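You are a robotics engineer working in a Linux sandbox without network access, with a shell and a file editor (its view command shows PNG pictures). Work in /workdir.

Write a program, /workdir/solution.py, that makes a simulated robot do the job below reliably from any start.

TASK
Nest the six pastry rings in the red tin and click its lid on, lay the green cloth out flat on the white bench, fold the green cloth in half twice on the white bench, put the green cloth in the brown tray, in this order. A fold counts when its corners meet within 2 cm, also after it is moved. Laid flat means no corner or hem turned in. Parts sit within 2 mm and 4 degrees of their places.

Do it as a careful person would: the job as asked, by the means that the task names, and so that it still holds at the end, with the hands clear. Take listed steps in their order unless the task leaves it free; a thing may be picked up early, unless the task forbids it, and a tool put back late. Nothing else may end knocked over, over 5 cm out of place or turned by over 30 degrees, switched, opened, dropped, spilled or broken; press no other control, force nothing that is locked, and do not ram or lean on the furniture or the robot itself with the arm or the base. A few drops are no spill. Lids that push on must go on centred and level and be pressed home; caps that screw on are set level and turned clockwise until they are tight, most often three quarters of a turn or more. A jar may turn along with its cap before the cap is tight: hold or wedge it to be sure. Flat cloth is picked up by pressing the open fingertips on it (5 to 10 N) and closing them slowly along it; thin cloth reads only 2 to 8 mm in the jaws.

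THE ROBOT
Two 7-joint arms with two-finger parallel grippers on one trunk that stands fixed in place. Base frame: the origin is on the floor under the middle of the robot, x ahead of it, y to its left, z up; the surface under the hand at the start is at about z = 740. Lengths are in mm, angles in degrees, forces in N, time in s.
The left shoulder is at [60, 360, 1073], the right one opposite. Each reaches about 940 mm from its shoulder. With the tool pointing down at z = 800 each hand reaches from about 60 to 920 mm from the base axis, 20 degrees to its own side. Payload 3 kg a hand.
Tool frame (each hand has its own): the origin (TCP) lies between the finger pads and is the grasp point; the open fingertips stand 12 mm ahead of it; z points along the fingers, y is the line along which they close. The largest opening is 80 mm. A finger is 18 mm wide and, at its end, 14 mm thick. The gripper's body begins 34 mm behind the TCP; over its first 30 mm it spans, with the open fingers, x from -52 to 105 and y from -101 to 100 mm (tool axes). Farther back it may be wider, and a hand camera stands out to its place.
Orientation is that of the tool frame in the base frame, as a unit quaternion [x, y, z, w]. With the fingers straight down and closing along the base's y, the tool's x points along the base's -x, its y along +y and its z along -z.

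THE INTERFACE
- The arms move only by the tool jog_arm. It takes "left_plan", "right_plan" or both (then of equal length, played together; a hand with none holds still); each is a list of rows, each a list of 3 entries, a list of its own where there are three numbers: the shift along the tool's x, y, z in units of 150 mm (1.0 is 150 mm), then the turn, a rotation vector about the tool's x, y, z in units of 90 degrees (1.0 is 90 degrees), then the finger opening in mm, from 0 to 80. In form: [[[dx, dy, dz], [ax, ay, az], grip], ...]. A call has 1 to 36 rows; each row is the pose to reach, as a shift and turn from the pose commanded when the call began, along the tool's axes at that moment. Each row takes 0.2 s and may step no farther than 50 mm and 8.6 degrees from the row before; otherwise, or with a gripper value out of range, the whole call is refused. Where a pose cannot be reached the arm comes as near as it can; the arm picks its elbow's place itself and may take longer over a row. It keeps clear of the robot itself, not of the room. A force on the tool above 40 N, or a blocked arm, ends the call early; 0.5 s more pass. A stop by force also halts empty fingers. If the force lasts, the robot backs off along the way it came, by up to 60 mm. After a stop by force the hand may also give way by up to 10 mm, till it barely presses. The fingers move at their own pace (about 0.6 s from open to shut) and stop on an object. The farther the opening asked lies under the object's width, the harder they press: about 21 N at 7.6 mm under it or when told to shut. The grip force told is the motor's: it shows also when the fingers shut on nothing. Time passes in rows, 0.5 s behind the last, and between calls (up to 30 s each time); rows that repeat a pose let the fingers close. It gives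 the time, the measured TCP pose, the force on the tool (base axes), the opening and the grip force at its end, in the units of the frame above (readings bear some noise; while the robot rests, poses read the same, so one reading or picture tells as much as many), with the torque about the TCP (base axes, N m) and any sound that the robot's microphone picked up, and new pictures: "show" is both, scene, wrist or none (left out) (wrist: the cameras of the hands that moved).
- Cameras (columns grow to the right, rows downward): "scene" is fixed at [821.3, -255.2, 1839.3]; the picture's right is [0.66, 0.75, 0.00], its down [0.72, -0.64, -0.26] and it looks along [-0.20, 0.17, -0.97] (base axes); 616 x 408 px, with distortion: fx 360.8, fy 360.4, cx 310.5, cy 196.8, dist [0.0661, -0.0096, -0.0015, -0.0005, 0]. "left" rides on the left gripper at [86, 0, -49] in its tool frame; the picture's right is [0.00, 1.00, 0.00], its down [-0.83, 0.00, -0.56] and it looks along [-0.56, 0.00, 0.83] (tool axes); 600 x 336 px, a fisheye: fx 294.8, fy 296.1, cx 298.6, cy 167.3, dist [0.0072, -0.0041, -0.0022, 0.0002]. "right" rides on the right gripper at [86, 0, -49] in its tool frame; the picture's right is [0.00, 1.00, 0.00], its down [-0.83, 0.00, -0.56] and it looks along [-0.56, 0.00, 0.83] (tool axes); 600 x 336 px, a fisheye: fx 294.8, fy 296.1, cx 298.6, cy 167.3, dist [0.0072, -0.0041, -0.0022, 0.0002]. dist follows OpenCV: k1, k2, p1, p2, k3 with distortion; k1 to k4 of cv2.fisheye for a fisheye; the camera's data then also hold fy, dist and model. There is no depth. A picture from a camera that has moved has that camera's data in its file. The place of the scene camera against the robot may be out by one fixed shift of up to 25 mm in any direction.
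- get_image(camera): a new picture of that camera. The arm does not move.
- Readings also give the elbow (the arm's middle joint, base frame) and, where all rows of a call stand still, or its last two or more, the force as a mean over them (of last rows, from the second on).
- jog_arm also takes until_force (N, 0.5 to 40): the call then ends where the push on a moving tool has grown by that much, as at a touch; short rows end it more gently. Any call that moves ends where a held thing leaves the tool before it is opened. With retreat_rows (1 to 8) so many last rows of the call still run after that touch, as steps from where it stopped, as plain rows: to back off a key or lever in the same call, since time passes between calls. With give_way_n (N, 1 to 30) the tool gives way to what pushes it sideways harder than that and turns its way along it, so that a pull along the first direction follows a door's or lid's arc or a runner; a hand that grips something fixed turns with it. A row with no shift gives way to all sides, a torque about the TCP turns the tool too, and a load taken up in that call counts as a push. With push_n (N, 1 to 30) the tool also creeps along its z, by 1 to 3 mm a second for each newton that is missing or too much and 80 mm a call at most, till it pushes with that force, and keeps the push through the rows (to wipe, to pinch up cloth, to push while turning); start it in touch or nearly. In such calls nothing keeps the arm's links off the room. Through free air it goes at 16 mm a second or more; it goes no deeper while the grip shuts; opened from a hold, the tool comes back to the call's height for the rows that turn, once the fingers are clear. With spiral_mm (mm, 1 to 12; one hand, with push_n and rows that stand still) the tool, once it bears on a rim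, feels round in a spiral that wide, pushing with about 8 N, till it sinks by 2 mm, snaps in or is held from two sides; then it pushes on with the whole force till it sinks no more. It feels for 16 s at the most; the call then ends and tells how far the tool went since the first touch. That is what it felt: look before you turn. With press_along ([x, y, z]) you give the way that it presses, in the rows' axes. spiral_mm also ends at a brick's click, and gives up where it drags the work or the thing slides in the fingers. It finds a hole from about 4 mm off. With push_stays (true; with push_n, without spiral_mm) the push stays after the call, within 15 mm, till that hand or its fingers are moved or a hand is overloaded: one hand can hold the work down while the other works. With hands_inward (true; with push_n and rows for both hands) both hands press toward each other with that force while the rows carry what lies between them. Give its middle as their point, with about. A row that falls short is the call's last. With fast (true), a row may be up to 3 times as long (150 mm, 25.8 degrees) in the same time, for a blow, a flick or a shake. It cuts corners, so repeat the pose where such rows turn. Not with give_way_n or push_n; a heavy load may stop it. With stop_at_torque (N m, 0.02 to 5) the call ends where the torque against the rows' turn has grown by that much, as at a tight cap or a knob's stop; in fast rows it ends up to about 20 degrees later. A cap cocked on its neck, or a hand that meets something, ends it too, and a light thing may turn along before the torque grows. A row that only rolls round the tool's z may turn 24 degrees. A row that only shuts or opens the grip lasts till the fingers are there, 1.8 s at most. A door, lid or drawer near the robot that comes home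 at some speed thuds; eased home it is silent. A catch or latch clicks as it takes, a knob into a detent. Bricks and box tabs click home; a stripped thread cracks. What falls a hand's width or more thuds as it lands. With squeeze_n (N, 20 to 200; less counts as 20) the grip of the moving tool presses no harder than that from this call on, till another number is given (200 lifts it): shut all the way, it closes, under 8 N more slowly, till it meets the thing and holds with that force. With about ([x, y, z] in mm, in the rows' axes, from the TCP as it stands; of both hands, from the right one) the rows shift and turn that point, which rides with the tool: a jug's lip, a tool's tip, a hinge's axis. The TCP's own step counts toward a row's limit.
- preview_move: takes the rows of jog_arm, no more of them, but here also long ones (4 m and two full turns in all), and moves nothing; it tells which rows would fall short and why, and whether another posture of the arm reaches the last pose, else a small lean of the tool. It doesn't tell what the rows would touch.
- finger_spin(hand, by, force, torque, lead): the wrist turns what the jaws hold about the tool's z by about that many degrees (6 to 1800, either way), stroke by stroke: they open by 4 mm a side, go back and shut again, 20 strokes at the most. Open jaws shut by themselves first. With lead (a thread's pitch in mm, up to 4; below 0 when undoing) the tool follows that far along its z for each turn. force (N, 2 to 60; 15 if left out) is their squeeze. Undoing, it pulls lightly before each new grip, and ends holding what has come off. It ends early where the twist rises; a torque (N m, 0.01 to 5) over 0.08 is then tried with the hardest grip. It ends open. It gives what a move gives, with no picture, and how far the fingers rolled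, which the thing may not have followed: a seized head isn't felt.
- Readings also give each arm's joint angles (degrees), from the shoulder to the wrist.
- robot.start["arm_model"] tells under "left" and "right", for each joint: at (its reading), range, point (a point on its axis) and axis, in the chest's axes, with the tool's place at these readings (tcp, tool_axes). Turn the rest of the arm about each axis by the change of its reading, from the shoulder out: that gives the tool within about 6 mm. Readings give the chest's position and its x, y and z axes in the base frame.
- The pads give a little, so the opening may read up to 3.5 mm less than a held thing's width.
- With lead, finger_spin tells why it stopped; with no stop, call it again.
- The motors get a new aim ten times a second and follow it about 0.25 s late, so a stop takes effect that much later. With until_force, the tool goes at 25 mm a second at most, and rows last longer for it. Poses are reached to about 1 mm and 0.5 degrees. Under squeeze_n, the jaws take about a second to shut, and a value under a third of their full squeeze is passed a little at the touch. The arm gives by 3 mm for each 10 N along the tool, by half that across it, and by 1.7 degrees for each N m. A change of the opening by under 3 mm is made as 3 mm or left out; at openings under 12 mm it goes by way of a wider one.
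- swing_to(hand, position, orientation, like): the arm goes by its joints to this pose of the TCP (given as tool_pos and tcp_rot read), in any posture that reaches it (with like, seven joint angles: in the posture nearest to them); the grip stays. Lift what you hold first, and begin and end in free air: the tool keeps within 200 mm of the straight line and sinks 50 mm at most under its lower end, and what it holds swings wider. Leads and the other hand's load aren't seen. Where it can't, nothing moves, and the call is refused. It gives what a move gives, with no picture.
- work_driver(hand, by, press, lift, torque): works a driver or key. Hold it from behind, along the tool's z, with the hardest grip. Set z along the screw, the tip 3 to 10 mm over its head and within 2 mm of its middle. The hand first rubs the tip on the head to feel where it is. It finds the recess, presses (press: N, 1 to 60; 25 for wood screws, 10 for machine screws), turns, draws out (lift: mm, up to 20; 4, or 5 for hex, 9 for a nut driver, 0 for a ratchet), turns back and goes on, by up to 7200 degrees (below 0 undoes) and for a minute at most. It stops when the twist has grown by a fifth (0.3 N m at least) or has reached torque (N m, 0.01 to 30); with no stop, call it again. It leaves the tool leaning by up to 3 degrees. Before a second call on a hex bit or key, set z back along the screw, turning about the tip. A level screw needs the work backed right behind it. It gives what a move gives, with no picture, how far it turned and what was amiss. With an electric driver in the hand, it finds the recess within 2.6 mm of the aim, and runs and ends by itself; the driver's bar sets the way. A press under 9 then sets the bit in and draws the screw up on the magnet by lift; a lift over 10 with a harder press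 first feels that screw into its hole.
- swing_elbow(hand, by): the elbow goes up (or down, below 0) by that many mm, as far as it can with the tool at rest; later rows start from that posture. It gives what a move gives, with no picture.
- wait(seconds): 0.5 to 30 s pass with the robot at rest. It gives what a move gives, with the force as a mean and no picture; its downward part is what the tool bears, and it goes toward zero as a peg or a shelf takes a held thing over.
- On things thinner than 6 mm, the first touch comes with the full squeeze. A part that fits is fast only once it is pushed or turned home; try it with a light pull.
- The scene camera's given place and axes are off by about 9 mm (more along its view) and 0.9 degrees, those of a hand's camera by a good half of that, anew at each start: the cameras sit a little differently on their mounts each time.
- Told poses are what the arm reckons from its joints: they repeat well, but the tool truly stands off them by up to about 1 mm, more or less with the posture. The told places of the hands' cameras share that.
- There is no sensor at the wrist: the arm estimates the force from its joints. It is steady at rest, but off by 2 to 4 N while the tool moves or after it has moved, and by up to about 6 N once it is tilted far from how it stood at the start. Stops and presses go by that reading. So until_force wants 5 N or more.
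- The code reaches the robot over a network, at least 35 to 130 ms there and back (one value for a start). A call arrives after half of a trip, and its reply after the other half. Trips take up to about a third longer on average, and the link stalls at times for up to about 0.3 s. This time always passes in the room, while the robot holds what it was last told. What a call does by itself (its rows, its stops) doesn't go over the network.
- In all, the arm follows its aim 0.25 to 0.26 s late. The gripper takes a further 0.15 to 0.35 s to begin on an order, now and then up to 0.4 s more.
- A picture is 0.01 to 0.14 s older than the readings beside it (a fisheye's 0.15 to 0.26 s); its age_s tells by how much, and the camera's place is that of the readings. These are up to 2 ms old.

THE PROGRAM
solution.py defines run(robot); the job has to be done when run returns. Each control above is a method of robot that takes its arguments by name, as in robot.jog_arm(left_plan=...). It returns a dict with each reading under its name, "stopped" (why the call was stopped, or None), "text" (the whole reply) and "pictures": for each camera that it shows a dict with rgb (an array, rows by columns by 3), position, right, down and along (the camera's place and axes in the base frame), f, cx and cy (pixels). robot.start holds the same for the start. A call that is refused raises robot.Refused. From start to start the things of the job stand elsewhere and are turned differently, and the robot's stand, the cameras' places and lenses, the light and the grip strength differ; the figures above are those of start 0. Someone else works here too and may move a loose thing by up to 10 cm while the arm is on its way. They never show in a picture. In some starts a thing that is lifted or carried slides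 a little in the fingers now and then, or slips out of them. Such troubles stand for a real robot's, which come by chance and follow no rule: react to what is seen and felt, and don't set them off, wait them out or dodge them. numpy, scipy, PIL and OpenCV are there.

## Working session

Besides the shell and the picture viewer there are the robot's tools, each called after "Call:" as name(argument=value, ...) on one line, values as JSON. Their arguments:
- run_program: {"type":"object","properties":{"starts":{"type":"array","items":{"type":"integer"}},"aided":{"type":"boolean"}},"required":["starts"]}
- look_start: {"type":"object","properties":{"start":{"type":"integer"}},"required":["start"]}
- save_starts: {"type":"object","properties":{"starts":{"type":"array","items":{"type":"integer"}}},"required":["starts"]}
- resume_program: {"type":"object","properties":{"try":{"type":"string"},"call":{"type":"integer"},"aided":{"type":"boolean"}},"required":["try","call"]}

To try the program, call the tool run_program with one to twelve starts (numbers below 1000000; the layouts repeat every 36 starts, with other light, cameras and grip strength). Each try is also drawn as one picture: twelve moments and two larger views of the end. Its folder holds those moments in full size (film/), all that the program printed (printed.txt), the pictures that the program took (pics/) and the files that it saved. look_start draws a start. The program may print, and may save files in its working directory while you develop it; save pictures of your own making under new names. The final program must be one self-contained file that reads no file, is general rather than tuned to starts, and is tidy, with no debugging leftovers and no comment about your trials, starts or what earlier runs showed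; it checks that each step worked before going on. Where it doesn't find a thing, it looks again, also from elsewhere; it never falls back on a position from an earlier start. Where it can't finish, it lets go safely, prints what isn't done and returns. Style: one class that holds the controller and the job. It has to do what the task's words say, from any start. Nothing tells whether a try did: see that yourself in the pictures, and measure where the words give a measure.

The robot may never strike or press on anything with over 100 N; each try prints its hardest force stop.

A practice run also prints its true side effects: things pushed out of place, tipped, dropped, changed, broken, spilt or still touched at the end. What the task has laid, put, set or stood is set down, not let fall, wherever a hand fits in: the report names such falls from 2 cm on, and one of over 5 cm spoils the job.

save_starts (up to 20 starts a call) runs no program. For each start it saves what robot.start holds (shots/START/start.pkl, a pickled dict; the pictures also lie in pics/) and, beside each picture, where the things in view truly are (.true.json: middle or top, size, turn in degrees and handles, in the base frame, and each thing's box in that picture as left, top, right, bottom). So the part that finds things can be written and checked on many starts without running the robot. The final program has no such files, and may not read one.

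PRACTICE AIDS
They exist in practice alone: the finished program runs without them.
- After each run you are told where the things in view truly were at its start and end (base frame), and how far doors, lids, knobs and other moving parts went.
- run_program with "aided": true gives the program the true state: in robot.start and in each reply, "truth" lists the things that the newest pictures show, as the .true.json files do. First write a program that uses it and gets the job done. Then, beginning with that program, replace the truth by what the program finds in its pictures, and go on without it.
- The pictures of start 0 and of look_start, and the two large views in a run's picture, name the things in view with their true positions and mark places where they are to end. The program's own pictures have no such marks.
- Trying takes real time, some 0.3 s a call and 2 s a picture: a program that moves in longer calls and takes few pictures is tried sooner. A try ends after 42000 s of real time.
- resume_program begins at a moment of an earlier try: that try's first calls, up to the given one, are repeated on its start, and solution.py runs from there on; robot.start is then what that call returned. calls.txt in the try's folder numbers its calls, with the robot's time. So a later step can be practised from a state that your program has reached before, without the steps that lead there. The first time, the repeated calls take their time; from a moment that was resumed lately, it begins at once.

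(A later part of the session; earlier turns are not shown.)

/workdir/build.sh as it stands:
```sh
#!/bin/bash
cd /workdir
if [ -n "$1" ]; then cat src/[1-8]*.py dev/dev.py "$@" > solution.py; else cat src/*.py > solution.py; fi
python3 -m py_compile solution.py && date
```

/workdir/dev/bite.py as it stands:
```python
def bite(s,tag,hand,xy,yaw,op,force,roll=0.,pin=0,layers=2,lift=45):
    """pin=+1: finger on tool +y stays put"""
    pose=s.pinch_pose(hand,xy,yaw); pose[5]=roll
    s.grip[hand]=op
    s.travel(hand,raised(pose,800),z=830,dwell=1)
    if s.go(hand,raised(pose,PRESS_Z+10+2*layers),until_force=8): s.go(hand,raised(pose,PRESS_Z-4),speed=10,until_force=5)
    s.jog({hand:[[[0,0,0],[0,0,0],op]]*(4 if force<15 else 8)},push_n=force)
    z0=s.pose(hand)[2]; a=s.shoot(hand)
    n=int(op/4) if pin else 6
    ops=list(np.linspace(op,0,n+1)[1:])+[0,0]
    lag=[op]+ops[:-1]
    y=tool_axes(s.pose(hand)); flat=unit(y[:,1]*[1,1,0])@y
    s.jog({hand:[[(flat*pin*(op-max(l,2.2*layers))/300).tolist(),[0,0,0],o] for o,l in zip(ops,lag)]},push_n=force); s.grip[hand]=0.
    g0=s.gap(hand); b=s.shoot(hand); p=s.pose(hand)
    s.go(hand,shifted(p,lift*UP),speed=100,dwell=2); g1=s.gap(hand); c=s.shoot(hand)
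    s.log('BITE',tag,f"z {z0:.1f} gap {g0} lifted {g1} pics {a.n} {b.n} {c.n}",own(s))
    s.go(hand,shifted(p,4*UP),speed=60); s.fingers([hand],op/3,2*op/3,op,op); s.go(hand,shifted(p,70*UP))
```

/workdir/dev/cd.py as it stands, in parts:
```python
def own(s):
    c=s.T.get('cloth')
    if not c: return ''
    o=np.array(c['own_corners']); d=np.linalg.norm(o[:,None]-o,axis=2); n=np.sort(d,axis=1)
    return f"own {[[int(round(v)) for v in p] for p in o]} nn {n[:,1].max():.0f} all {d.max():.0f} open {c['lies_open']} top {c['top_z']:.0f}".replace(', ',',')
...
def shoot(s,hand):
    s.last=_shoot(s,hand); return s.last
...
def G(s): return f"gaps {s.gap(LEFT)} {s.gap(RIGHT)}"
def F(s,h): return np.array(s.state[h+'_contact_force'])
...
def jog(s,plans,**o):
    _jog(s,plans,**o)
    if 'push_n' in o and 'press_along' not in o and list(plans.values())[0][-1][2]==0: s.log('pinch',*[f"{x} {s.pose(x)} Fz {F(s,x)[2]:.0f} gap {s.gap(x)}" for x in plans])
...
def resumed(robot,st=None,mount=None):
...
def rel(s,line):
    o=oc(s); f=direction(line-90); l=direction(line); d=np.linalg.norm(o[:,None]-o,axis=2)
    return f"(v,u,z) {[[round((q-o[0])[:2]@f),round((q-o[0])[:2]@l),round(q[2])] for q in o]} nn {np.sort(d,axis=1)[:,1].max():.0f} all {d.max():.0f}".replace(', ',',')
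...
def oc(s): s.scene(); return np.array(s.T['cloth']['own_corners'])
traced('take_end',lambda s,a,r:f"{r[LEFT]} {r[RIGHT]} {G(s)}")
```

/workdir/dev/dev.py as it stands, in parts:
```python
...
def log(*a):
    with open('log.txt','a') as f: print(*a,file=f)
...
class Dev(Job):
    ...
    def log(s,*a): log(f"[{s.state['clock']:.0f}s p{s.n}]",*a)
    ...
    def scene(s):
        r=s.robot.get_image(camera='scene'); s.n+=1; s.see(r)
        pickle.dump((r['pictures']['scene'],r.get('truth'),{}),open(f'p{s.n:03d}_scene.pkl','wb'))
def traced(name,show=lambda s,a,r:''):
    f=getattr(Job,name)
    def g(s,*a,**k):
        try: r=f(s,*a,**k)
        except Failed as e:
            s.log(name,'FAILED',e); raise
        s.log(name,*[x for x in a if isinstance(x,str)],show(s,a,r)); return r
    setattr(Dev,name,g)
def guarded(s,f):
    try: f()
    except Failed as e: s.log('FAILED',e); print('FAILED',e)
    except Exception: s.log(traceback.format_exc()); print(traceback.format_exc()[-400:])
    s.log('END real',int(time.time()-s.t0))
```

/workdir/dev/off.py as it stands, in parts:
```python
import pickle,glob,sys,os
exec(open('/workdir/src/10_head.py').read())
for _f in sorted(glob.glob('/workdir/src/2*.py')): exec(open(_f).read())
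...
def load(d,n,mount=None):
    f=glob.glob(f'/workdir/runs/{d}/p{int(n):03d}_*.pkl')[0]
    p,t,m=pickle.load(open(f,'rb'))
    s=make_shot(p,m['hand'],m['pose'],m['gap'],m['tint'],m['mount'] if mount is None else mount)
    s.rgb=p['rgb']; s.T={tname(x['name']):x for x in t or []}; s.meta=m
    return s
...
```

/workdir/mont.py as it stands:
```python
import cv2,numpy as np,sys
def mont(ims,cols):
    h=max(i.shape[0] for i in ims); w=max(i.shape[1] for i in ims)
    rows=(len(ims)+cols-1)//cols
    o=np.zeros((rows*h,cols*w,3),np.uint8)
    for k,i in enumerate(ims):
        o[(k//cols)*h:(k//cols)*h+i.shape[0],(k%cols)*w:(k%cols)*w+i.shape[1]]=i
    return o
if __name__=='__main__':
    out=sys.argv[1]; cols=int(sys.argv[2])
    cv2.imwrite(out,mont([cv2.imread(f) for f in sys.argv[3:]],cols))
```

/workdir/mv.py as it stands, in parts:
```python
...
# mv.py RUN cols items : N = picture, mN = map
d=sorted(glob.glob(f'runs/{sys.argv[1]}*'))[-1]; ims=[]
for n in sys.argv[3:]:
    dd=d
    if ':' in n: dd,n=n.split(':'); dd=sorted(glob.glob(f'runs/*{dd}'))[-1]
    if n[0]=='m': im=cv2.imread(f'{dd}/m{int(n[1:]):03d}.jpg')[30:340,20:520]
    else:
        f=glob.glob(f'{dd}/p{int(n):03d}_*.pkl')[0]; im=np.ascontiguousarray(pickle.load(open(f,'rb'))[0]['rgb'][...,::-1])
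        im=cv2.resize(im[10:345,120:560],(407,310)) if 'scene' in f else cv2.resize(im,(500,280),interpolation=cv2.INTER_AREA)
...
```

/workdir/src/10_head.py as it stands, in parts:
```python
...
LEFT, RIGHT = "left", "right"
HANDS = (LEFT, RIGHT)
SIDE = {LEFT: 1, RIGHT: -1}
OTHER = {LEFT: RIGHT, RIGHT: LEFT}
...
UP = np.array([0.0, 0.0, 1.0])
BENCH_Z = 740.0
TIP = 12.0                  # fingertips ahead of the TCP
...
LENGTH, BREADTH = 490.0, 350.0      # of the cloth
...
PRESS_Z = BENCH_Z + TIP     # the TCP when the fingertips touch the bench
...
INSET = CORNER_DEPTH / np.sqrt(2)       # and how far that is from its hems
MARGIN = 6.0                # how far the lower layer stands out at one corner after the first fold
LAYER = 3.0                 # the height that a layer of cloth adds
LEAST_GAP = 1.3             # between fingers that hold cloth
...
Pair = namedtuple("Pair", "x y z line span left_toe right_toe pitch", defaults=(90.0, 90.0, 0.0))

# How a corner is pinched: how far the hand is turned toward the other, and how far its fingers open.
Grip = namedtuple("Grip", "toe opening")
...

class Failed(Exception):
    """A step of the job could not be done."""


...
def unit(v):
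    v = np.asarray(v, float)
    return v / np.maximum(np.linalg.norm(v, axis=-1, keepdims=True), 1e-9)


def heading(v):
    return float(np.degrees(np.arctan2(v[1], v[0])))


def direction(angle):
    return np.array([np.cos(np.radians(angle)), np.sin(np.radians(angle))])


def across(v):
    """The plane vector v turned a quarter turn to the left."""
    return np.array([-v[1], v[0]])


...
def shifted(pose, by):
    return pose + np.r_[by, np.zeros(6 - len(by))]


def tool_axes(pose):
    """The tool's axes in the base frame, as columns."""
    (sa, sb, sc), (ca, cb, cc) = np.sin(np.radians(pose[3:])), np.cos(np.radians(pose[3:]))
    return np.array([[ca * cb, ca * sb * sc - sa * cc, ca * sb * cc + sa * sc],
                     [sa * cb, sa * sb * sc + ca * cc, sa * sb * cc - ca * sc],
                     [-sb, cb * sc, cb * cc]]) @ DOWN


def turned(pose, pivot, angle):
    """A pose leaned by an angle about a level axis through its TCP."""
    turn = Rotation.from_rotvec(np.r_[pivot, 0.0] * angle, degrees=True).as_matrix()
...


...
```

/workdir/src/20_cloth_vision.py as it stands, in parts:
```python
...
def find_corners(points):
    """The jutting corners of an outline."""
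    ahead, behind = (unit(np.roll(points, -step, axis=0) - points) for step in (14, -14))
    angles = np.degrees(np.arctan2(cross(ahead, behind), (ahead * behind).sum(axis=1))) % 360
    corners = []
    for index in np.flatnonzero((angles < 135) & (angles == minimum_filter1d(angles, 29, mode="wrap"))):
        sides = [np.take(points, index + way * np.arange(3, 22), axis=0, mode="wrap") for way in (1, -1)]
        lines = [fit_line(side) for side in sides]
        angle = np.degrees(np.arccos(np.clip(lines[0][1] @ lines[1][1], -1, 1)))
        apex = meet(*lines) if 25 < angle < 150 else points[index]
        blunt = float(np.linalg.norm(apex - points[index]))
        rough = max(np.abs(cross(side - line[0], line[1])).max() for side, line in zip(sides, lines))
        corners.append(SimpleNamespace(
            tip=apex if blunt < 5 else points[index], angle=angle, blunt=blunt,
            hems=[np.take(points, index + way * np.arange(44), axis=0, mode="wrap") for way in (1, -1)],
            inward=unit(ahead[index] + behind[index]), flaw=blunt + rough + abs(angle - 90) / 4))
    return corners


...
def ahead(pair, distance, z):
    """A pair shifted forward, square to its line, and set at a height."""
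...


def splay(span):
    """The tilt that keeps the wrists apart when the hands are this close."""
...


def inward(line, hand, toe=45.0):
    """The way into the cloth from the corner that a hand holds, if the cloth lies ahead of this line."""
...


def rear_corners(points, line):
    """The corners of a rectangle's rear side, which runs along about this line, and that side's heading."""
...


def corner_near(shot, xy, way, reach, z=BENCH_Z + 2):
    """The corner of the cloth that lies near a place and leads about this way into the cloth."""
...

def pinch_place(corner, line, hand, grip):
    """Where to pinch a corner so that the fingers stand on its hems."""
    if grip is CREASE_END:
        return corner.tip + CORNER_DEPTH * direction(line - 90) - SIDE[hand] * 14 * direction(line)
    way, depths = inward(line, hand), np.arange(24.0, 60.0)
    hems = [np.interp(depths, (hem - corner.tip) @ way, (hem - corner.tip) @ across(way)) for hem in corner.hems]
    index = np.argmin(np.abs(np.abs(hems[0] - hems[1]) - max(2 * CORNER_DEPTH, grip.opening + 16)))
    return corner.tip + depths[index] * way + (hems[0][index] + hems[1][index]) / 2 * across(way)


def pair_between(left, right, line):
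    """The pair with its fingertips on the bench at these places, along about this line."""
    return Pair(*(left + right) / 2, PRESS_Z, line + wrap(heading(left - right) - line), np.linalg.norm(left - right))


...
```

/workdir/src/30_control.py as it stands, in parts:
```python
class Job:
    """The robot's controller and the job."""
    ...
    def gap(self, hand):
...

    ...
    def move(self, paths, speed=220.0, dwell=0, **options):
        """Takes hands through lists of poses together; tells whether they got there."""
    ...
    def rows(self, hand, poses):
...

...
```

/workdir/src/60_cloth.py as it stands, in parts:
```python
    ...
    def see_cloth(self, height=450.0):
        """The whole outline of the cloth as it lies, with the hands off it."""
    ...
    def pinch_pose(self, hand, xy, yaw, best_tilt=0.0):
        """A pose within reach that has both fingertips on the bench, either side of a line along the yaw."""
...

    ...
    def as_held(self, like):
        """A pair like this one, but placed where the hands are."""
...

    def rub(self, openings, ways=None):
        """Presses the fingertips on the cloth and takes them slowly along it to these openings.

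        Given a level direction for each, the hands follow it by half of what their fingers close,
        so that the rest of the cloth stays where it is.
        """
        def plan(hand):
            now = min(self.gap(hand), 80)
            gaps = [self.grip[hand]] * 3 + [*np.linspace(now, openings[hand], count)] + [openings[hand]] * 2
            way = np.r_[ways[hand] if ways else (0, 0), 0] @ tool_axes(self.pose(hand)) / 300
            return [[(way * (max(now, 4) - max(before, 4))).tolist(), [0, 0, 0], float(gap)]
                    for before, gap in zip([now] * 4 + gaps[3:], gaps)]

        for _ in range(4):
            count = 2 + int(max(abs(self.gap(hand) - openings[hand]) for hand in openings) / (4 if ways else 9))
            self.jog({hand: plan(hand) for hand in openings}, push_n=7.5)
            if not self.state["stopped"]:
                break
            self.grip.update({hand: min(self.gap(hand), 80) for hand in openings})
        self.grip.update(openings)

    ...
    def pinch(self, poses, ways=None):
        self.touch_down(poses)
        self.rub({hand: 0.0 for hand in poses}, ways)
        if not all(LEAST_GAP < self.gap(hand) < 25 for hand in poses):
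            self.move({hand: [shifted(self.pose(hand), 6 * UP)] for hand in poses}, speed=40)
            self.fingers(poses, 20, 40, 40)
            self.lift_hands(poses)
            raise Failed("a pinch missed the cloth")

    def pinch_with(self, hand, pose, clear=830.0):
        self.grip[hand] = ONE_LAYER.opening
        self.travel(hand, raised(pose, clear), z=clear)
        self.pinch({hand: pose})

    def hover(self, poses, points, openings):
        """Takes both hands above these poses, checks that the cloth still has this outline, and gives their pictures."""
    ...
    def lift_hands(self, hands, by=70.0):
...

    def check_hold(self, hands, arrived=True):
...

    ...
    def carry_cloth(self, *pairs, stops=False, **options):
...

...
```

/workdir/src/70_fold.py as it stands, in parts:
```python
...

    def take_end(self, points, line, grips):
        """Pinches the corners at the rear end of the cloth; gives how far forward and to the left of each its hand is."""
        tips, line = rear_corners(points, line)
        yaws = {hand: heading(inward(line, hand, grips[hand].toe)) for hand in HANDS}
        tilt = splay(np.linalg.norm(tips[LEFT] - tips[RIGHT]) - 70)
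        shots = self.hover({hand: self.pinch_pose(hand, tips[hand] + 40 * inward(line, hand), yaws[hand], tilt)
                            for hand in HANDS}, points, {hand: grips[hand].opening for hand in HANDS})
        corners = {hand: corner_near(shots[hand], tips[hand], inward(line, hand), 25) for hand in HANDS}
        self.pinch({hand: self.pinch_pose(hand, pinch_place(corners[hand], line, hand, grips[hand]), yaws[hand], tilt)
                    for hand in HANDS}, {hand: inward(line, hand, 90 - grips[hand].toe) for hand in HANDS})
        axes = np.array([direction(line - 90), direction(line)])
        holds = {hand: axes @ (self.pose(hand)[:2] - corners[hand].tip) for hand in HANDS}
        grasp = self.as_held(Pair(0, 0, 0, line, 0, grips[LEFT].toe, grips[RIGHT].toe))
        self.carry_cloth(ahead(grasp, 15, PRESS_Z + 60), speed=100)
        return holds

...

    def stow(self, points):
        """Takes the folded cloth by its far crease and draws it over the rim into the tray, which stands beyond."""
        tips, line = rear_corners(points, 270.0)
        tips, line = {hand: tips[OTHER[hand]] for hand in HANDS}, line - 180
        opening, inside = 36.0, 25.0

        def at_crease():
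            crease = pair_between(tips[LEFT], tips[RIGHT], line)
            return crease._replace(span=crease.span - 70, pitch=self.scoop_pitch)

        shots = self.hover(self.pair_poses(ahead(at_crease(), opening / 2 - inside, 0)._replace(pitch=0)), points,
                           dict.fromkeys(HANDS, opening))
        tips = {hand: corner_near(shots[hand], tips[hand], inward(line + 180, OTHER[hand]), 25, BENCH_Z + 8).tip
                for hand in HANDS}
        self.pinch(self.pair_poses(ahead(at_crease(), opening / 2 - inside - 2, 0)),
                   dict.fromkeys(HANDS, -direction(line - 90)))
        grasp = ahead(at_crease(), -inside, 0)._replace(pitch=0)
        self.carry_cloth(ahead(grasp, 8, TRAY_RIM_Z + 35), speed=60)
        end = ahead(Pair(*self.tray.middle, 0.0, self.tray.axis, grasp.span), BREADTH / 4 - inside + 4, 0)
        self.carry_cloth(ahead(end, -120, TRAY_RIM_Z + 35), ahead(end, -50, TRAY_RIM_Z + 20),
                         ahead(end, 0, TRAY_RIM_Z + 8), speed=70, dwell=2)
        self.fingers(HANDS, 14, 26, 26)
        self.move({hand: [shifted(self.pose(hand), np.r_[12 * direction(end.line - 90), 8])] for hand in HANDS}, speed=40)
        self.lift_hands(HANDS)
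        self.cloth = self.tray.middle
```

```bash
cd /workdir && cp -r src dev/src_064
python3 - <<'E'
p='src/10_head.py'; s=open(p).read()
a=s.index('# How a corner is pinched'); b=s.index('class Failed')
s=s[:a]+'''# How an end of the cloth is pinched: how far from its hem the rear and the front finger stand, how far
# from the side both stand, and how far the hand leans so that both bear on layers of unequal height.
Grip = namedtuple("Grip", "rear front side pitch")
ONE_LAYER, OPEN_SIDE, CREASE_SIDE = Grip(13, 58, 14, 0), Grip(5, 66, 22, -2), Grip(13, 66, 15, 0)


'''+s[b:]
s=s.replace("LAYER = 3.0  ","CORNER_OPENING = 46.0\nLAYER = 2.0  ")
open(p,'w').write(s)
p='src/60_cloth.py'; s=open(p).read()
s=s.replace("ONE_LAYER.opening","CORNER_OPENING")
s=s.replace("def rub(self, openings, ways=None):","def rub(self, openings, ways=None, force=7.5):").replace("push_n=7.5)","push_n=force)")
s=s.replace("self.rub({hand: 0.0 for hand in poses}, ways)","self.rub({hand: 0.0 for hand in poses}, ways, 10.0 if ways else 7.5)")
open(p,'w').write(s)
p='src/20_cloth_vision.py'; s=open(p).read()
a=s.index('def pinch_place'); b=s.index('def pair_between')
s=s[:a]+s[b:]
s=s.replace('''            hems=[np.take(points, index + way * np.arange(44), axis=0, mode="wrap") for way in (1, -1)],\n''','')
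open(p,'w').write(s)
p='src/70_fold.py'; s=open(p).read()
a=s.index('    def take_end'); b=s.index('    def stow')
s=s[:a]+'''    def end_poses(self, tips, line, grips, middles):
        """Poses on the bench for the corners at an end, with the hands' middles this far from its hem."""
        tilt, poses = splay(np.linalg.norm(tips[LEFT] - tips[RIGHT]) - 30), {}
        for hand in HANDS:
            way = inward(line, hand, 90)
            xy = tips[hand] + middles[hand] * direction(line - 90) + grips[hand].side * way
            pose = turned(self.pinch_pose(hand, xy, heading(way), tilt), direction(line), grips[hand].pitch)
            poses[hand] = shifted(pose, TIP * (UP + tool_axes(pose)[:, 2]) * [-1, -1, 0])
        return poses

    def take_end(self, points, line, grips):
        """Pinches the rear end of the cloth at both sides; the front fingers stay where they are set."""
        tips, line = rear_corners(points, line)
        middles = {hand: (grips[hand].rear + grips[hand].front) / 2 for hand in HANDS}
        shots = self.hover(self.end_poses(tips, line, grips, middles), points,
                           {hand: float(grips[hand].front - grips[hand].rear) for hand in HANDS})
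        tips = {hand: corner_near(shots[hand], tips[hand], inward(line, hand), 25).tip for hand in HANDS}
        line = pair_between(tips[LEFT], tips[RIGHT], line).line
        self.pinch(self.end_poses(tips, line, grips, middles), dict.fromkeys(HANDS, direction(line - 90)))
        self.carry_cloth(ahead(self.as_held(Pair(0, 0, 0, line, 0)), 15, PRESS_Z + 60), speed=100)

    def fold(self, points, line, hem, length, grips, shifts, guide):
        """Hangs the cloth from one end, lays the other end down at a place and brings the held one onto it.

        The held corners stay the same side up throughout, so that they come to lie flat.  Each is
        shifted, forward and to the left, against the corner under it.  The guide's corner counts most.
        """
        self.take_end(points, line, grips)
        span, inset = self.as_held(hem).span, grips[guide].front - 2
        hem, hang, half = hem._replace(span=span), length - inset + 8, length / 2
        self.carry_cloth(ahead(hem, -60, BENCH_Z + hang + 45), speed=170, dwell=5)
        self.carry_cloth(ahead(hem, -60, BENCH_Z + hang + 22), ahead(hem, 105, BENCH_Z + hang - 45),
                         ahead(hem, half + 25, BENCH_Z + hang - half + 35), speed=120, dwell=3)
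        tips = {hand: hem[:2] - (span / 2 + grips[hand].side) * inward(hem.line, hand, 90) for hand in HANDS}

        def seen(hand, reach):
            return corner_near(self.shoot(hand), tips[hand], inward(hem.line, hand), reach, BENCH_Z + 3).tip

        def end_at(line):
            axes = np.array([direction(line - 90), direction(line)])
            return {hand: tips[hand] + shifts[hand] @ axes for hand in HANDS}

        def end_poses():
            line = pair_between(tips[LEFT], tips[RIGHT], hem.line).line
            poses = self.end_poses(end_at(line), line, grips, dict.fromkeys(HANDS, inset))
            apart = (poses[OTHER[guide]] - poses[guide])[:2]
            poses[OTHER[guide]][:2] = poses[guide][:2] + unit(apart) * min(np.linalg.norm(apart), span + 1)
            return poses, direction(line - 90)

        def approach(*steps, **options):
            poses, forward = end_poses()
            self.check_hold(HANDS, self.move({hand: [shifted(pose, np.r_[distance * forward, height])
                                                     for distance, height in steps] for hand, pose in poses.items()}, **options))
            self.dbg()
            return forward

        error, run = seen(guide, 60) - tips[guide], half - inset - 5
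        tips = {hand: tips[hand] + error for hand in HANDS}
        approach((run, run + 15), (run / 2, run / 2 + 10), (12, 32), speed=100, dwell=3)
        tips = {hand: seen(hand, 30) for hand in HANDS}
        forward = approach((0, 10), speed=50, dwell=1)
        self.cloth = np.array(ahead(hem, half / 2, 0)[:2])
        self.rub({hand: grips[hand].front - grips[hand].rear + 2.0 for hand in HANDS}, dict.fromkeys(HANDS, forward))
        self.dbg()
        if grips[guide] is OPEN_SIDE:
            self.move({hand: [shifted(self.pose(hand), np.r_[-distance * forward, 6]) for distance in (0, 50)]
                       for hand in HANDS}, speed=50)
            self.dbg()
        self.lift_hands(HANDS)

    def fold_first(self, points):
        """Folds the flat cloth by its left end, and lays it aslant so that both hands can take it again.

        At the end that is taken next, the lower layer is left a margin for a finger to stand on.
        """
        hem = Pair(max(self.near_edge + 142, 560), min(self.left_edge - 330, 230), 0.0, 45.0, 0.0)
        self.fold(points, 0.0, hem, LENGTH, {LEFT: ONE_LAYER, RIGHT: ONE_LAYER},
                  {LEFT: [0, MARGIN], RIGHT: [0, MARGIN]}, RIGHT)

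    def fold_second(self, points):
        """Folds the halved cloth by its nearer end, and lays it with its crease away from the robot."""
        hem = Pair(max(self.near_edge + 18, 400), 0.0, 0.0, 90.0, 0.0)
        self.fold(points, 135.0, hem, BREADTH, {LEFT: OPEN_SIDE, RIGHT: CREASE_SIDE},
                  {LEFT: [0, 0], RIGHT: [0, 0]}, LEFT)

'''+s[b:]
open(p,'w').write(s)
p='src/10_head.py'; s=open(p).read()
s=s.replace("MARGIN = 6.0  ","MARGIN = 11.0 ")
open(p,'w').write(s)
p='dev/cd.py'; s=open(p).read()
s=s.replace('''traced('take_end',lambda s,a,r:f"{r[LEFT]} {r[RIGHT]} {G(s)}")''','''def dbg(s):
    if getattr(s,'verbose',0): s.scene(); s.log('  at',s.pose(LEFT)[:3],s.pose(RIGHT)[:3],G(s),own(s))
    if getattr(s,'verbose',0)>1: s.shoot(LEFT)
Job.dbg=dbg
_pinch=Job.pinch
def pinch(s,poses,ways=None):
    _pinch(s,poses,ways); s.dbg()
Job.pinch=pinch''')
open(p,'w').write(s)
E
cat > dev/c6.py <<'E'
def exp(s):
    pts=s.see_cloth(); s.log('fold1',rel(s,45)); s.verbose=2
    s.fold_second(pts)
    pts=s.see_cloth(); s.log('MARK fold2',rel(s,90))
def run(robot):
    s=resumed(robot,27); guarded(s,lambda:exp(s))
E
./build.sh dev/cd.py dev/c6.py
```

```text
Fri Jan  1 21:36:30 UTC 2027
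```

Call:
resume_program(try="059_start27", call=421, aided=true)

```text
start 27: the program ran to its end; ended at 834 s after 41 calls; force stops 0; side effects: none; picture: runs/066_start27/film.png
truly, at the start (base frame, mm): red tin middle [520.0, 266.0, 750.0], turned -20.0 degrees; purple pastry ring middle [623.0, 287.0, 755.0], turned 5.0 degrees; green pastry ring middle [376.0, 263.0, 755.0], turned -68.0 degrees; yellow pastry ring middle [446.0, 399.0, 755.0], turned -130.0 degrees; orange pastry ring middle [666.0, 416.0, 755.0], turned 42.0 degrees; pink pastry ring middle [537.0, 479.0, 755.0], turned 57.0 degrees; teal pastry ring middle [602.0, 146.0, 755.0], turned 48.0 degrees; red tin lid middle [747.0, 204.0, 764.0], turned -171.0 degrees; green cloth middle [585.0, -75.0, 760.0], its own corners [[497.0, 20.0, 741.0], [618.0, -23.0, 741.0], [642.0, -65.0, 760.0], [501.0, -171.0, 742.0]], 22% lying open; white bench top [660.0, -10.0, 740.0], turned -90.0 degrees; shift tray top [520.0, -410.0, 744.0], turned -90.0 degrees; brown tray middle [520.0, -410.0, 755.0], turned -90.0 degrees
truly, at the end (base frame, mm): red tin middle [523.0, 465.0, 750.0], turned -26.0 degrees; red tin lid middle [523.0, 465.0, 774.0], turned -176.0 degrees; green cloth middle [438.0, -2.0, 746.0], its own corners [[347.0, 120.0, 741.0], [375.0, 112.0, 747.0], [372.0, 116.0, 753.0], [357.0, 124.0, 741.0]], 26% lying open; white bench top [660.0, -10.0, 740.0], turned -90.0 degrees; shift tray top [520.0, -410.0, 744.0], turned -90.0 degrees
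```

```bash
cd /workdir && cut -c1-230 runs/066_start27/log.txt; ls runs/066_start27/*left.pkl | xargs -n1 basename | tr '\n' ' '
```

```text
[779s p2] cloth_outline area 89 (606,-26 a89 b3) (849,246 a86 b4) (670,400 a97 b6) (428,137 a93 b2)
      mid [638.2 189.2] ax 48 L [363.6 357.8] B [235.9 241.4] rough 10 blunt 4
      own [[660,401,742],[424,137,741],[440,137,747],[668,397,752]] nn 17 all 357 open 0.51 top 756
[779s p3] fold1 (v,u,z) [[0,0,742],[20,-354,741],[31,-342,747],[8,3,752]] nn 17 all 357
   corner p4 left [426.7 138. ] moved [-1.2  1.3] true-seen [-2.7 -1. ] z741 a95
   corner p5 right [603.2 -25. ] moved [-3.2  0.7] true-seen [-163.2  162. ] z747 a88
[798s p5] pinch left [484.6 169.6 756.6 -43.5 -10.3   2.4] Fz 12 gap 3.7 right [637.2  32.2 755.8 137.3  -9.8  -0.1] Fz 10 gap 4.2
[798s p6]   at [484.6 169.6 756.6] [637.2  32.2 755.8] gaps 3.7 4.2 own [[657,398,742],[465,174,741],[477,176,751],[665,395,752]] nn 16 all 298 open 0.45 top 771
[800s p8]   carry [570.9 112.  812.  138.  205.3] gaps 3.7 3.5 own [[657,398,742],[477,185,784],[486,188,803],[665,395,752]] nn 21 all 284 open 0.42 top 823
[805s p9]   carry [ 340.     0.  1079.    90.   205.9] gaps 3.5 3.5 own [[332,116,765],[334,119,1052],[339,114,1074],[352,114,770]] nn 23 all 309 open 0.05 top 1094
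[809s p10]   carry [600.    0.  894.   90.  205.9] gaps 3.5 3.5 own [[381,116,745],[595,119,868],[600,114,889],[390,119,741]] nn 22 all 262 open 0.32 top 910
   corner p11 left [384.2 112.3] moved [-15.8 -12.6] true-seen [-3.2  3.7] z745 a97
[813s p12]   at [459.4  92.7 784.8] [ 460.5 -114.1  783.6] gaps 3.5 3.5 own [[385,117,744],[454,109,758],[459,103,779],[394,119,741]] nn 22 all 83 open 0.27 top 800
   corner p14 left [389.8 115.9] moved [5.6 3.5] true-seen [-4.8  1.1] z744 a97
   corner p15 right [ 381.6 -117.8] moved [-2.6 12.8] true-seen [  3.4 234.8] z744 a92
[815s p16]   at [453.2  93.6 762.1] [ 446.7 -107.2  763.4] gaps 3.5 3.5 own [[385,117,743],[442,110,744],[452,104,756],[394,120,741]] nn 17 all 69 open 0.26 top 777
[820s p18]   at [425.6  92.5 758.4] [ 420.8 -104.6  757.4] gaps 62.3 55.0 own [[348,115,743],[383,109,742],[399,111,745],[357,119,741]] nn 16 all 51 open 0.26 top 771
[822s p20]   at [374.2  95.6 761.4] [ 370.8 -104.2  761.6] gaps 62.7 55.0 own [[347,120,741],[375,111,747],[372,115,755],[357,124,741]] nn 11 all 30 open 0.26 top 773
[825s p21] fold_second 
[833s p22] cloth_outline area 44 (337,-117 a89 b4) (514,-139 a84 b5) (521,117 a93 b6) (351,119 a91 b6)
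      mid [430.8  -4.9] ax 88 L [255.9 235.6] B [170.9 178. ] rough 11 blunt 5
      own [[347,120,741],[375,112,747],[372,116,753],[357,124,741]] nn 11 all 30 open 0.26 top 775
[833s p23] MARK fold2 (v,u,z) [[0,0,741],[28,-8,747],[25,-4,753],[10,4,741]] nn 11 all 30
[833s p23] END real 215
p002_left.pkl p004_left.pkl p007_left.pkl p011_left.pkl p013_left.pkl p014_left.pkl p017_left.pkl p019_left.pkl p021_left.pkl 
```

```bash
cd /workdir
python3 - <<'E'
import pickle,cv2,glob,numpy as np
from mont import mont
ims=[]
for n in (7,11,17,19,21,22):
    f=glob.glob(f'runs/066_start27/p{n:03d}_*.pkl')[0]; im=np.ascontiguousarray(pickle.load(open(f,'rb'))[0]['rgb'][...,::-1])
    if n==22: im=cv2.resize(im[84:252,150:450],(600,336),interpolation=cv2.INTER_CUBIC)
    im=np.ascontiguousarray(np.clip(im*1.5,0,255).astype(np.uint8)); cv2.putText(im,str(n),(3,14),0,.5,(0,255,255),1); ims.append(im)
cv2.imwrite('view/a.png',mont(ims,3))
E
```

```text
(no output)
```

View /workdir/view/a.png

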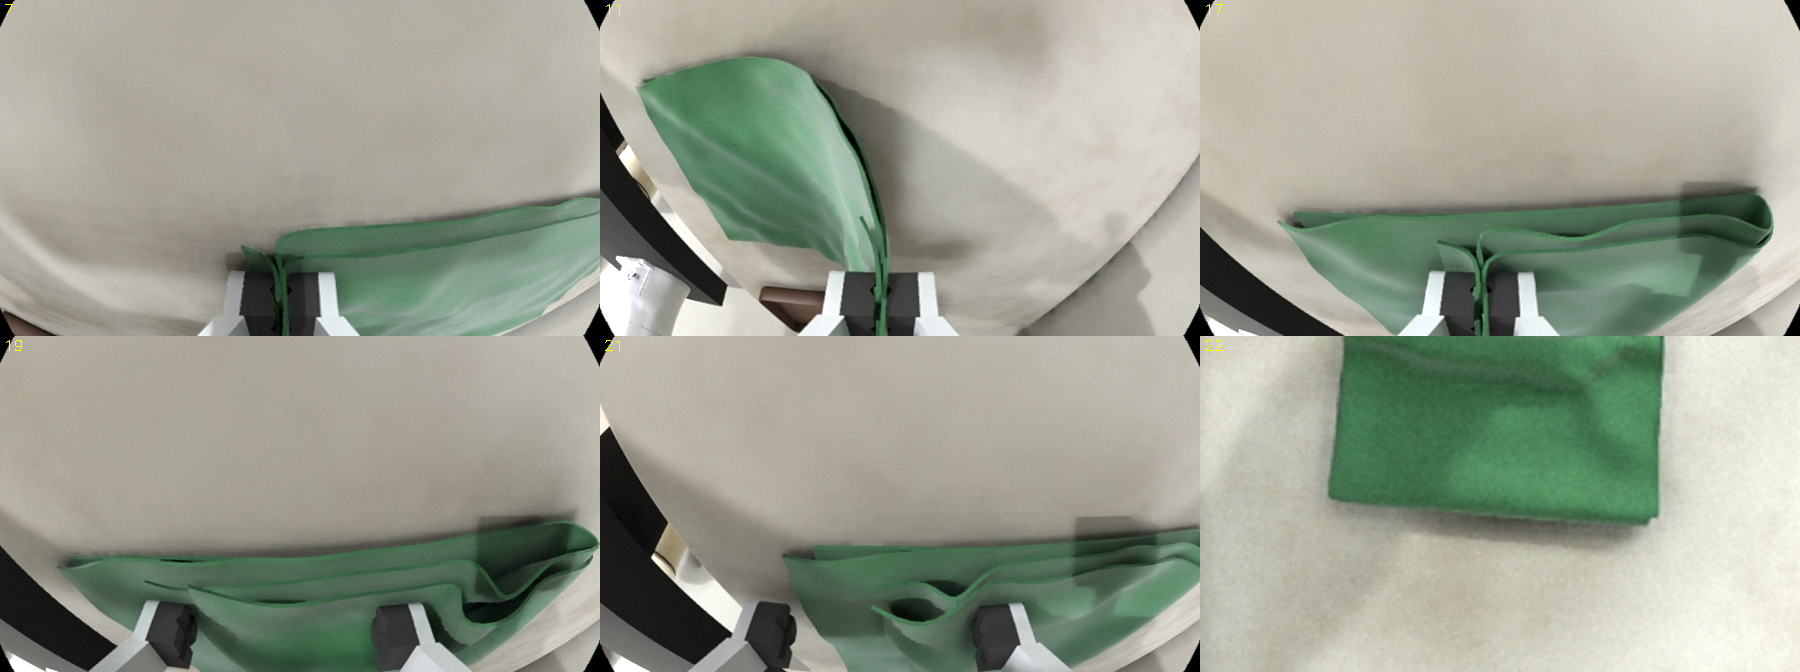

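```bash
cd /workdir
tail -22 runs/066_start27/calls.txt | cut -c1-150
cat > dev/c7.py <<'E'
PL,PR,FORCE=0.7,2.0,7.5
def exp(s):
    s.verbose=1; s.dbg(); fw=direction(-1.5)
    s.move({h:[turned(s.pose(h),across(fw),p)] for h,p in ((LEFT,PL+2),(RIGHT,PR))},dwell=1)
    s.shoot(RIGHT)
    for f in (0.5,1):
        s.rub({LEFT:63.*f,RIGHT:55.*f},dict.fromkeys(HANDS,fw),FORCE); s.dbg(); s.log(s.pose(LEFT),s.pose(RIGHT),s.state['left_torque'],s.state['right_torque'])
    s.shoot(LEFT); s.shoot(RIGHT); s.lift_hands(HANDS,40); s.log('MARK',rel(s,90)); s.shoot(LEFT); s.shoot(RIGHT)
def run(robot):
    s=resumed(robot,27); guarded(s,lambda:exp(s))
E
./build.sh dev/cd.py dev/c7.py
```

```text
441 809.0 s jog_arm
442 809.2 s get_image
443 809.3 s get_image
444 812.6 s jog_arm
445 812.8 s get_image
446 812.9 s get_image
447 813.1 s get_image
448 813.3 s get_image
449 814.8 s jog_arm
450 815.0 s get_image
451 815.1 s get_image
452 820.0 s jog_arm
453 820.1 s get_image
454 820.2 s get_image
455 822.3 s jog_arm
456 822.4 s get_image
457 822.6 s get_image
458 824.6 s jog_arm
459 829.1 s jog_arm
460 833.3 s jog_arm
461 833.4 s get_image
462 833.6 s get_image
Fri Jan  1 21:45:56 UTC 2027
```

Call:
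resume_program(try="066_start27", call=450, aided=true)

```text
start 27: the program ran to its end; ended at 832 s after 14 calls; force stops 0; side effects: none; picture: runs/067_start27/film.png
truly, at the start (base frame, mm): red tin middle [520.0, 266.0, 750.0], turned -20.0 degrees; purple pastry ring middle [623.0, 287.0, 755.0], turned 5.0 degrees; green pastry ring middle [376.0, 263.0, 755.0], turned -68.0 degrees; yellow pastry ring middle [446.0, 399.0, 755.0], turned -130.0 degrees; orange pastry ring middle [666.0, 416.0, 755.0], turned 42.0 degrees; pink pastry ring middle [537.0, 479.0, 755.0], turned 57.0 degrees; teal pastry ring middle [602.0, 146.0, 755.0], turned 48.0 degrees; red tin lid middle [747.0, 204.0, 764.0], turned -171.0 degrees; green cloth middle [585.0, -75.0, 760.0], its own corners [[497.0, 20.0, 741.0], [618.0, -23.0, 741.0], [642.0, -65.0, 760.0], [501.0, -171.0, 742.0]], 22% lying open; white bench top [660.0, -10.0, 740.0], turned -90.0 degrees; shift tray top [520.0, -410.0, 744.0], turned -90.0 degrees; brown tray middle [520.0, -410.0, 755.0], turned -90.0 degrees
truly, at the end (base frame, mm): red tin middle [523.0, 465.0, 750.0], turned -26.0 degrees; red tin lid middle [523.0, 465.0, 774.0], turned -176.0 degrees; green cloth middle [479.0, -4.0, 747.0], its own corners [[384.0, 116.0, 741.0], [416.0, 106.0, 746.0], [419.0, 106.0, 750.0], [394.0, 120.0, 741.0]], 27% lying open; white bench top [660.0, -10.0, 740.0], turned -90.0 degrees; shift tray top [520.0, -410.0, 744.0], turned -90.0 degrees; brown tray middle [520.0, -410.0, 755.0], turned -90.0 degrees
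```

```bash
cd /workdir && cat > mb.py <<'E'
import sys,pickle,cv2,glob,numpy as np
from mont import mont
# mb.py RUN cols rows(a:b) N.. : brightened crops
d=sorted(glob.glob(f'runs/{sys.argv[1]}*'))[-1]; a,b=map(int,sys.argv[3].split(':')); ims=[]
for n in sys.argv[4:]:
    dd=d
    if ':' in n: dd,n=n.split(':'); dd=sorted(glob.glob(f'runs/*{dd}'))[-1]
    f=glob.glob(f'{dd}/p{int(n):03d}_*.pkl')[0]; im=pickle.load(open(f,'rb'))[0]['rgb'][a:b,:600,::-1]
    im=np.ascontiguousarray(np.clip(im*1.5,0,255).astype(np.uint8)); cv2.putText(im,n,(3,14),0,.5,(0,255,255),1); ims.append(im)
cv2.imwrite('view/a.png',mont(ims,int(sys.argv[2])))
E
cut -c1-230 runs/067_start27/log.txt; python3 mb.py 067 2 130:336 6 7 9 10
```

```text
[815s p2]   at [453.2  93.8 762.1] [ 446.6 -107.1  763.5] gaps 3.5 3.5 own [[385,117,743],[442,110,744],[453,104,757],[394,120,741]] nn 18 all 71 open 0.26 top 777
[825s p4]   at [441.2  92.2 758.4] [ 434.1 -105.8  759. ] gaps 31.5 28.2 own [[387,117,741],[419,106,743],[425,107,748],[396,121,741]] nn 10 all 40 open 0.26 top 771
[825s p4] [441.2  92.2 758.4 -92.1 -11.2   0.4] [ 434.1 -105.8  759.    87.8  -11.3    1.5] [-0.09, 0.19, 0.07] [0.08, 0.22, 0.05]
[829s p5]   at [425.1  92.4 758.1] [ 421.9 -105.4  759.4] gaps 63.6 55.0 own [[387,116,742],[419,106,746],[424,106,749],[397,120,741]] nn 11 all 39 open 0.26 top 772
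[829s p5] [425.1  92.4 758.1 -92.  -11.2   0.5] [ 421.9 -105.4  759.4   87.4  -11.     1.6] [-0.27, -0.08, 0.19] [0.04, -0.12, 0.06]
[831s p8] MARK (v,u,z) [[0,0,741],[32,-10,746],[35,-10,750],[10,4,741]] nn 11 all 37
[831s p10] END real 95
```

View /workdir/view/a.png

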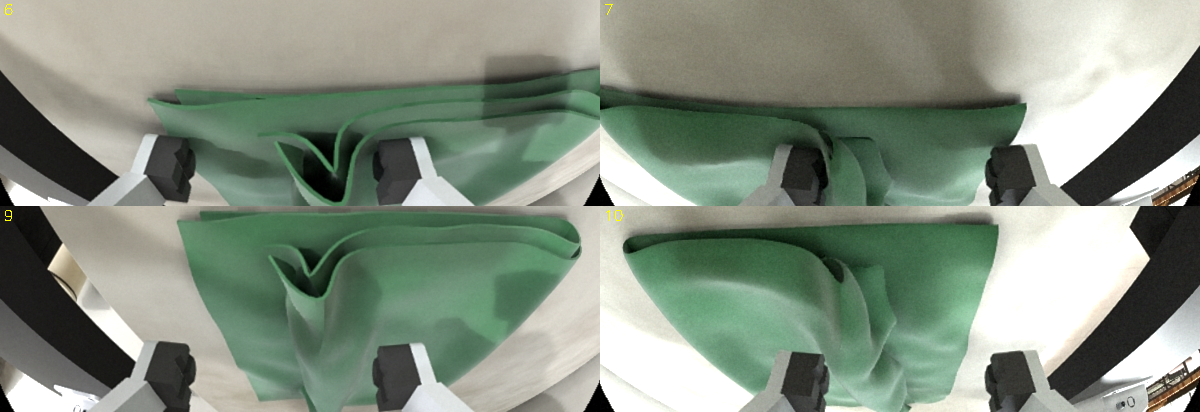

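```bash
cd /workdir
cat >> dev/cd.py <<'E'
def spread_rows(s,hand,openings,pitches,now_pitch,fw,pin):
    here=s.pose(hand); g0=max(s.gap(hand),4); out=[]
    for g,p in zip(openings,pitches):
        q=shifted(turned(here,across(fw),p-now_pitch),pin*fw*(max(g,4)-g0)/2)
        r=s.rows(hand,[q])[0]; r[2]=float(g); out.append(r)
    return out
E
cat > dev/c7.py <<'E'
DL,DR,FORCE=2.2,1.0,10
def exp(s):
    s.verbose=1; fw=direction(-1.5); pit=lambda d,g:-np.degrees(np.arctan2(d,np.maximum(g,14)+14))
    p0={LEFT:pit(DL,4),RIGHT:pit(DR,4)}
    s.move({h:[shifted(turned(s.pose(h),across(fw),p),np.r_[-d*fw,z]) for d,z in ((0,6),(dd,6),(dd,0))] for h,p,dd in ((LEFT,p0[LEFT]+2,55),(RIGHT,p0[RIGHT],50))},speed=60,dwell=1)
    s.dbg()
    for a,b in ((0,60),(60,80)):
        gs=np.r_[[a]*3,np.linspace(max(a,4),b,2+(b-a)//4),[b]*2]
        s.jog({h:spread_rows(s,h,gs,pit(d,gs),p0[h],fw,1) for h,d in ((LEFT,DL),(RIGHT,DR))},push_n=FORCE)
        p0={LEFT:pit(DL,b),RIGHT:pit(DR,b)}; s.grip=dict.fromkeys(HANDS,float(b))
        s.dbg(); s.log(s.pose(LEFT),s.pose(RIGHT)); s.shoot(LEFT); s.shoot(RIGHT)
    s.lift_hands(HANDS,50); s.log('MARK',rel(s,90)); s.shoot(LEFT); s.shoot(RIGHT)
def run(robot):
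    s=resumed(robot,27); guarded(s,lambda:exp(s))
E
./build.sh dev/cd.py dev/c7.py
```

```text
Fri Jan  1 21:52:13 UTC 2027
```

Call:
resume_program(try="066_start27", call=450, aided=true)

```text
start 27: the program ran to its end; ended at 830 s after 15 calls; force stops 1, the hardest at 52 N; side effects: none; picture: runs/068_start27/film.png
truly, at the start (base frame, mm): red tin middle [520.0, 266.0, 750.0], turned -20.0 degrees; purple pastry ring middle [623.0, 287.0, 755.0], turned 5.0 degrees; green pastry ring middle [376.0, 263.0, 755.0], turned -68.0 degrees; yellow pastry ring middle [446.0, 399.0, 755.0], turned -130.0 degrees; orange pastry ring middle [666.0, 416.0, 755.0], turned 42.0 degrees; pink pastry ring middle [537.0, 479.0, 755.0], turned 57.0 degrees; teal pastry ring middle [602.0, 146.0, 755.0], turned 48.0 degrees; red tin lid middle [747.0, 204.0, 764.0], turned -171.0 degrees; green cloth middle [585.0, -75.0, 760.0], its own corners [[497.0, 20.0, 741.0], [618.0, -23.0, 741.0], [642.0, -65.0, 760.0], [501.0, -171.0, 742.0]], 22% lying open; white bench top [660.0, -10.0, 740.0], turned -90.0 degrees; shift tray top [520.0, -410.0, 744.0], turned -90.0 degrees; brown tray middle [520.0, -410.0, 755.0], turned -90.0 degrees
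truly, at the end (base frame, mm): red tin middle [523.0, 465.0, 750.0], turned -26.0 degrees; red tin lid middle [523.0, 465.0, 774.0], turned -176.0 degrees; green cloth middle [460.0, -1.0, 745.0], its own corners [[367.0, 124.0, 742.0], [430.0, 116.0, 745.0], [412.0, 119.0, 755.0], [378.0, 127.0, 741.0]], 27% lying open; white bench top [660.0, -10.0, 740.0], turned -90.0 degrees; shift tray top [520.0, -410.0, 744.0], turned -90.0 degrees; brown tray middle [520.0, -410.0, 755.0], turned -90.0 degrees
```

```bash
cd /workdir && cut -c1-230 runs/068_start27/log.txt; python3 mb.py 068 2 110:336 4 5 7 8 10 11
```

```text
[817s p2]   at [397.3  95.2 762.7] [ 395.7 -105.3  763.2] gaps 3.7 3.5 own [[353,123,744],[403,116,743],[397,106,757],[361,126,741]] nn 18 all 50 open 0.25 top 778
[823s p2]   ! stopped in row 22 (left hand): the force on the tool passed its limit at 52 N (the readings are from after the stop); the commanded pose is now the measured one
[823s p3]   at [428.   92.7 759.2] [ 424.5 -105.   757.3] gaps 59.8 59.4 own [[364,123,747],[423,116,745],[404,117,751],[375,127,741]] nn 20 all 59 open 0.26 top 770
[823s p3] [428.   92.7 759.2 -92.3 -10.8   1.5] [ 424.5 -105.   757.3   88.   -11.1   -0.7]
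[827s p6]   at [437.3  91.1 757.9] [ 435.  -104.9  756.4] gaps 79.6 79.6 own [[366,122,747],[431,117,745],[422,120,759],[377,126,741]] nn 17 all 65 open 0.27 top 763
[827s p6] [437.3  91.1 757.9 -92.6 -10.7   1.2] [ 435.  -104.9  756.4   87.9  -11.1   -0.4]
[829s p9] MARK (v,u,z) [[0,0,742],[63,-8,745],[45,-5,755],[11,3,741]] nn 21 all 64
[829s p11] END real 97
```

View /workdir/view/a.png

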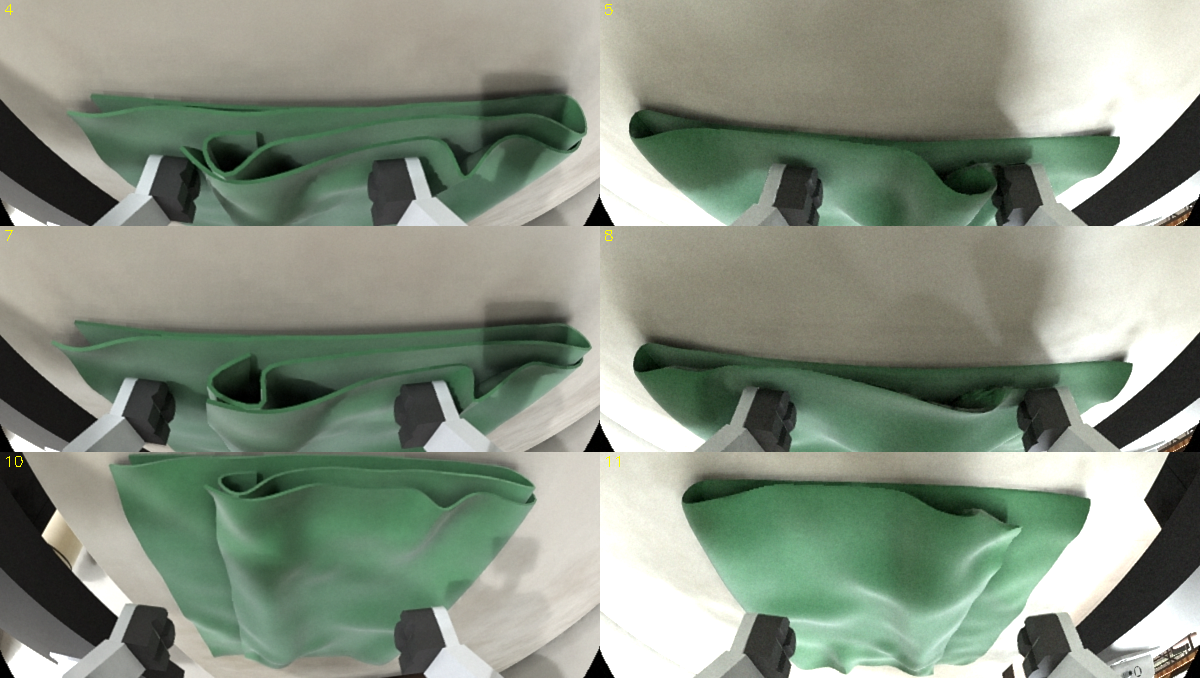

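```bash
cd /workdir
cat > dev/c7.py <<'E'
PL,PR,FORCE=-0.6,0.7,15
def exp(s):
    s.verbose=1; fw=direction(-1.5)
    for _ in range(2): s.move({h:[np.r_[s.pose(h)[:5],-SIDE[h]*p]] for h,p in ((LEFT,PL),(RIGHT,PR))},dwell=1)
    s.log(s.pose(LEFT),s.pose(RIGHT))
    s.rub({LEFT:65.,RIGHT:59.},dict.fromkeys(HANDS,fw),FORCE); s.dbg(); s.log(s.pose(LEFT),s.pose(RIGHT),F(s,LEFT),F(s,RIGHT))
    s.lift_hands(HANDS,40); s.log('MARK',rel(s,90)); s.shoot(LEFT); s.shoot(RIGHT)
def run(robot):
    s=resumed(robot,27); guarded(s,lambda:exp(s))
E
./build.sh dev/cd.py dev/c7.py
```

```text
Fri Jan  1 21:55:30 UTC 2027
```

Call:
resume_program(try="066_start27", call=450, aided=true)

```text
start 27: the program ran to its end; ended at 825 s after 9 calls; force stops 0; side effects: none; picture: runs/069_start27/film.png
truly, at the start (base frame, mm): red tin middle [520.0, 266.0, 750.0], turned -20.0 degrees; purple pastry ring middle [623.0, 287.0, 755.0], turned 5.0 degrees; green pastry ring middle [376.0, 263.0, 755.0], turned -68.0 degrees; yellow pastry ring middle [446.0, 399.0, 755.0], turned -130.0 degrees; orange pastry ring middle [666.0, 416.0, 755.0], turned 42.0 degrees; pink pastry ring middle [537.0, 479.0, 755.0], turned 57.0 degrees; teal pastry ring middle [602.0, 146.0, 755.0], turned 48.0 degrees; red tin lid middle [747.0, 204.0, 764.0], turned -171.0 degrees; green cloth middle [585.0, -75.0, 760.0], its own corners [[497.0, 20.0, 741.0], [618.0, -23.0, 741.0], [642.0, -65.0, 760.0], [501.0, -171.0, 742.0]], 22% lying open; white bench top [660.0, -10.0, 740.0], turned -90.0 degrees; shift tray top [520.0, -410.0, 744.0], turned -90.0 degrees; brown tray middle [520.0, -410.0, 755.0], turned -90.0 degrees
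truly, at the end (base frame, mm): red tin middle [523.0, 465.0, 750.0], turned -26.0 degrees; red tin lid middle [523.0, 465.0, 774.0], turned -176.0 degrees; green cloth middle [474.0, -2.0, 746.0], its own corners [[375.0, 117.0, 742.0], [388.0, 107.0, 745.0], [401.0, 108.0, 752.0], [387.0, 121.0, 741.0]], 26% lying open; white bench top [660.0, -10.0, 740.0], turned -90.0 degrees; shift tray top [520.0, -410.0, 744.0], turned -90.0 degrees; brown tray middle [520.0, -410.0, 755.0], turned -90.0 degrees
```

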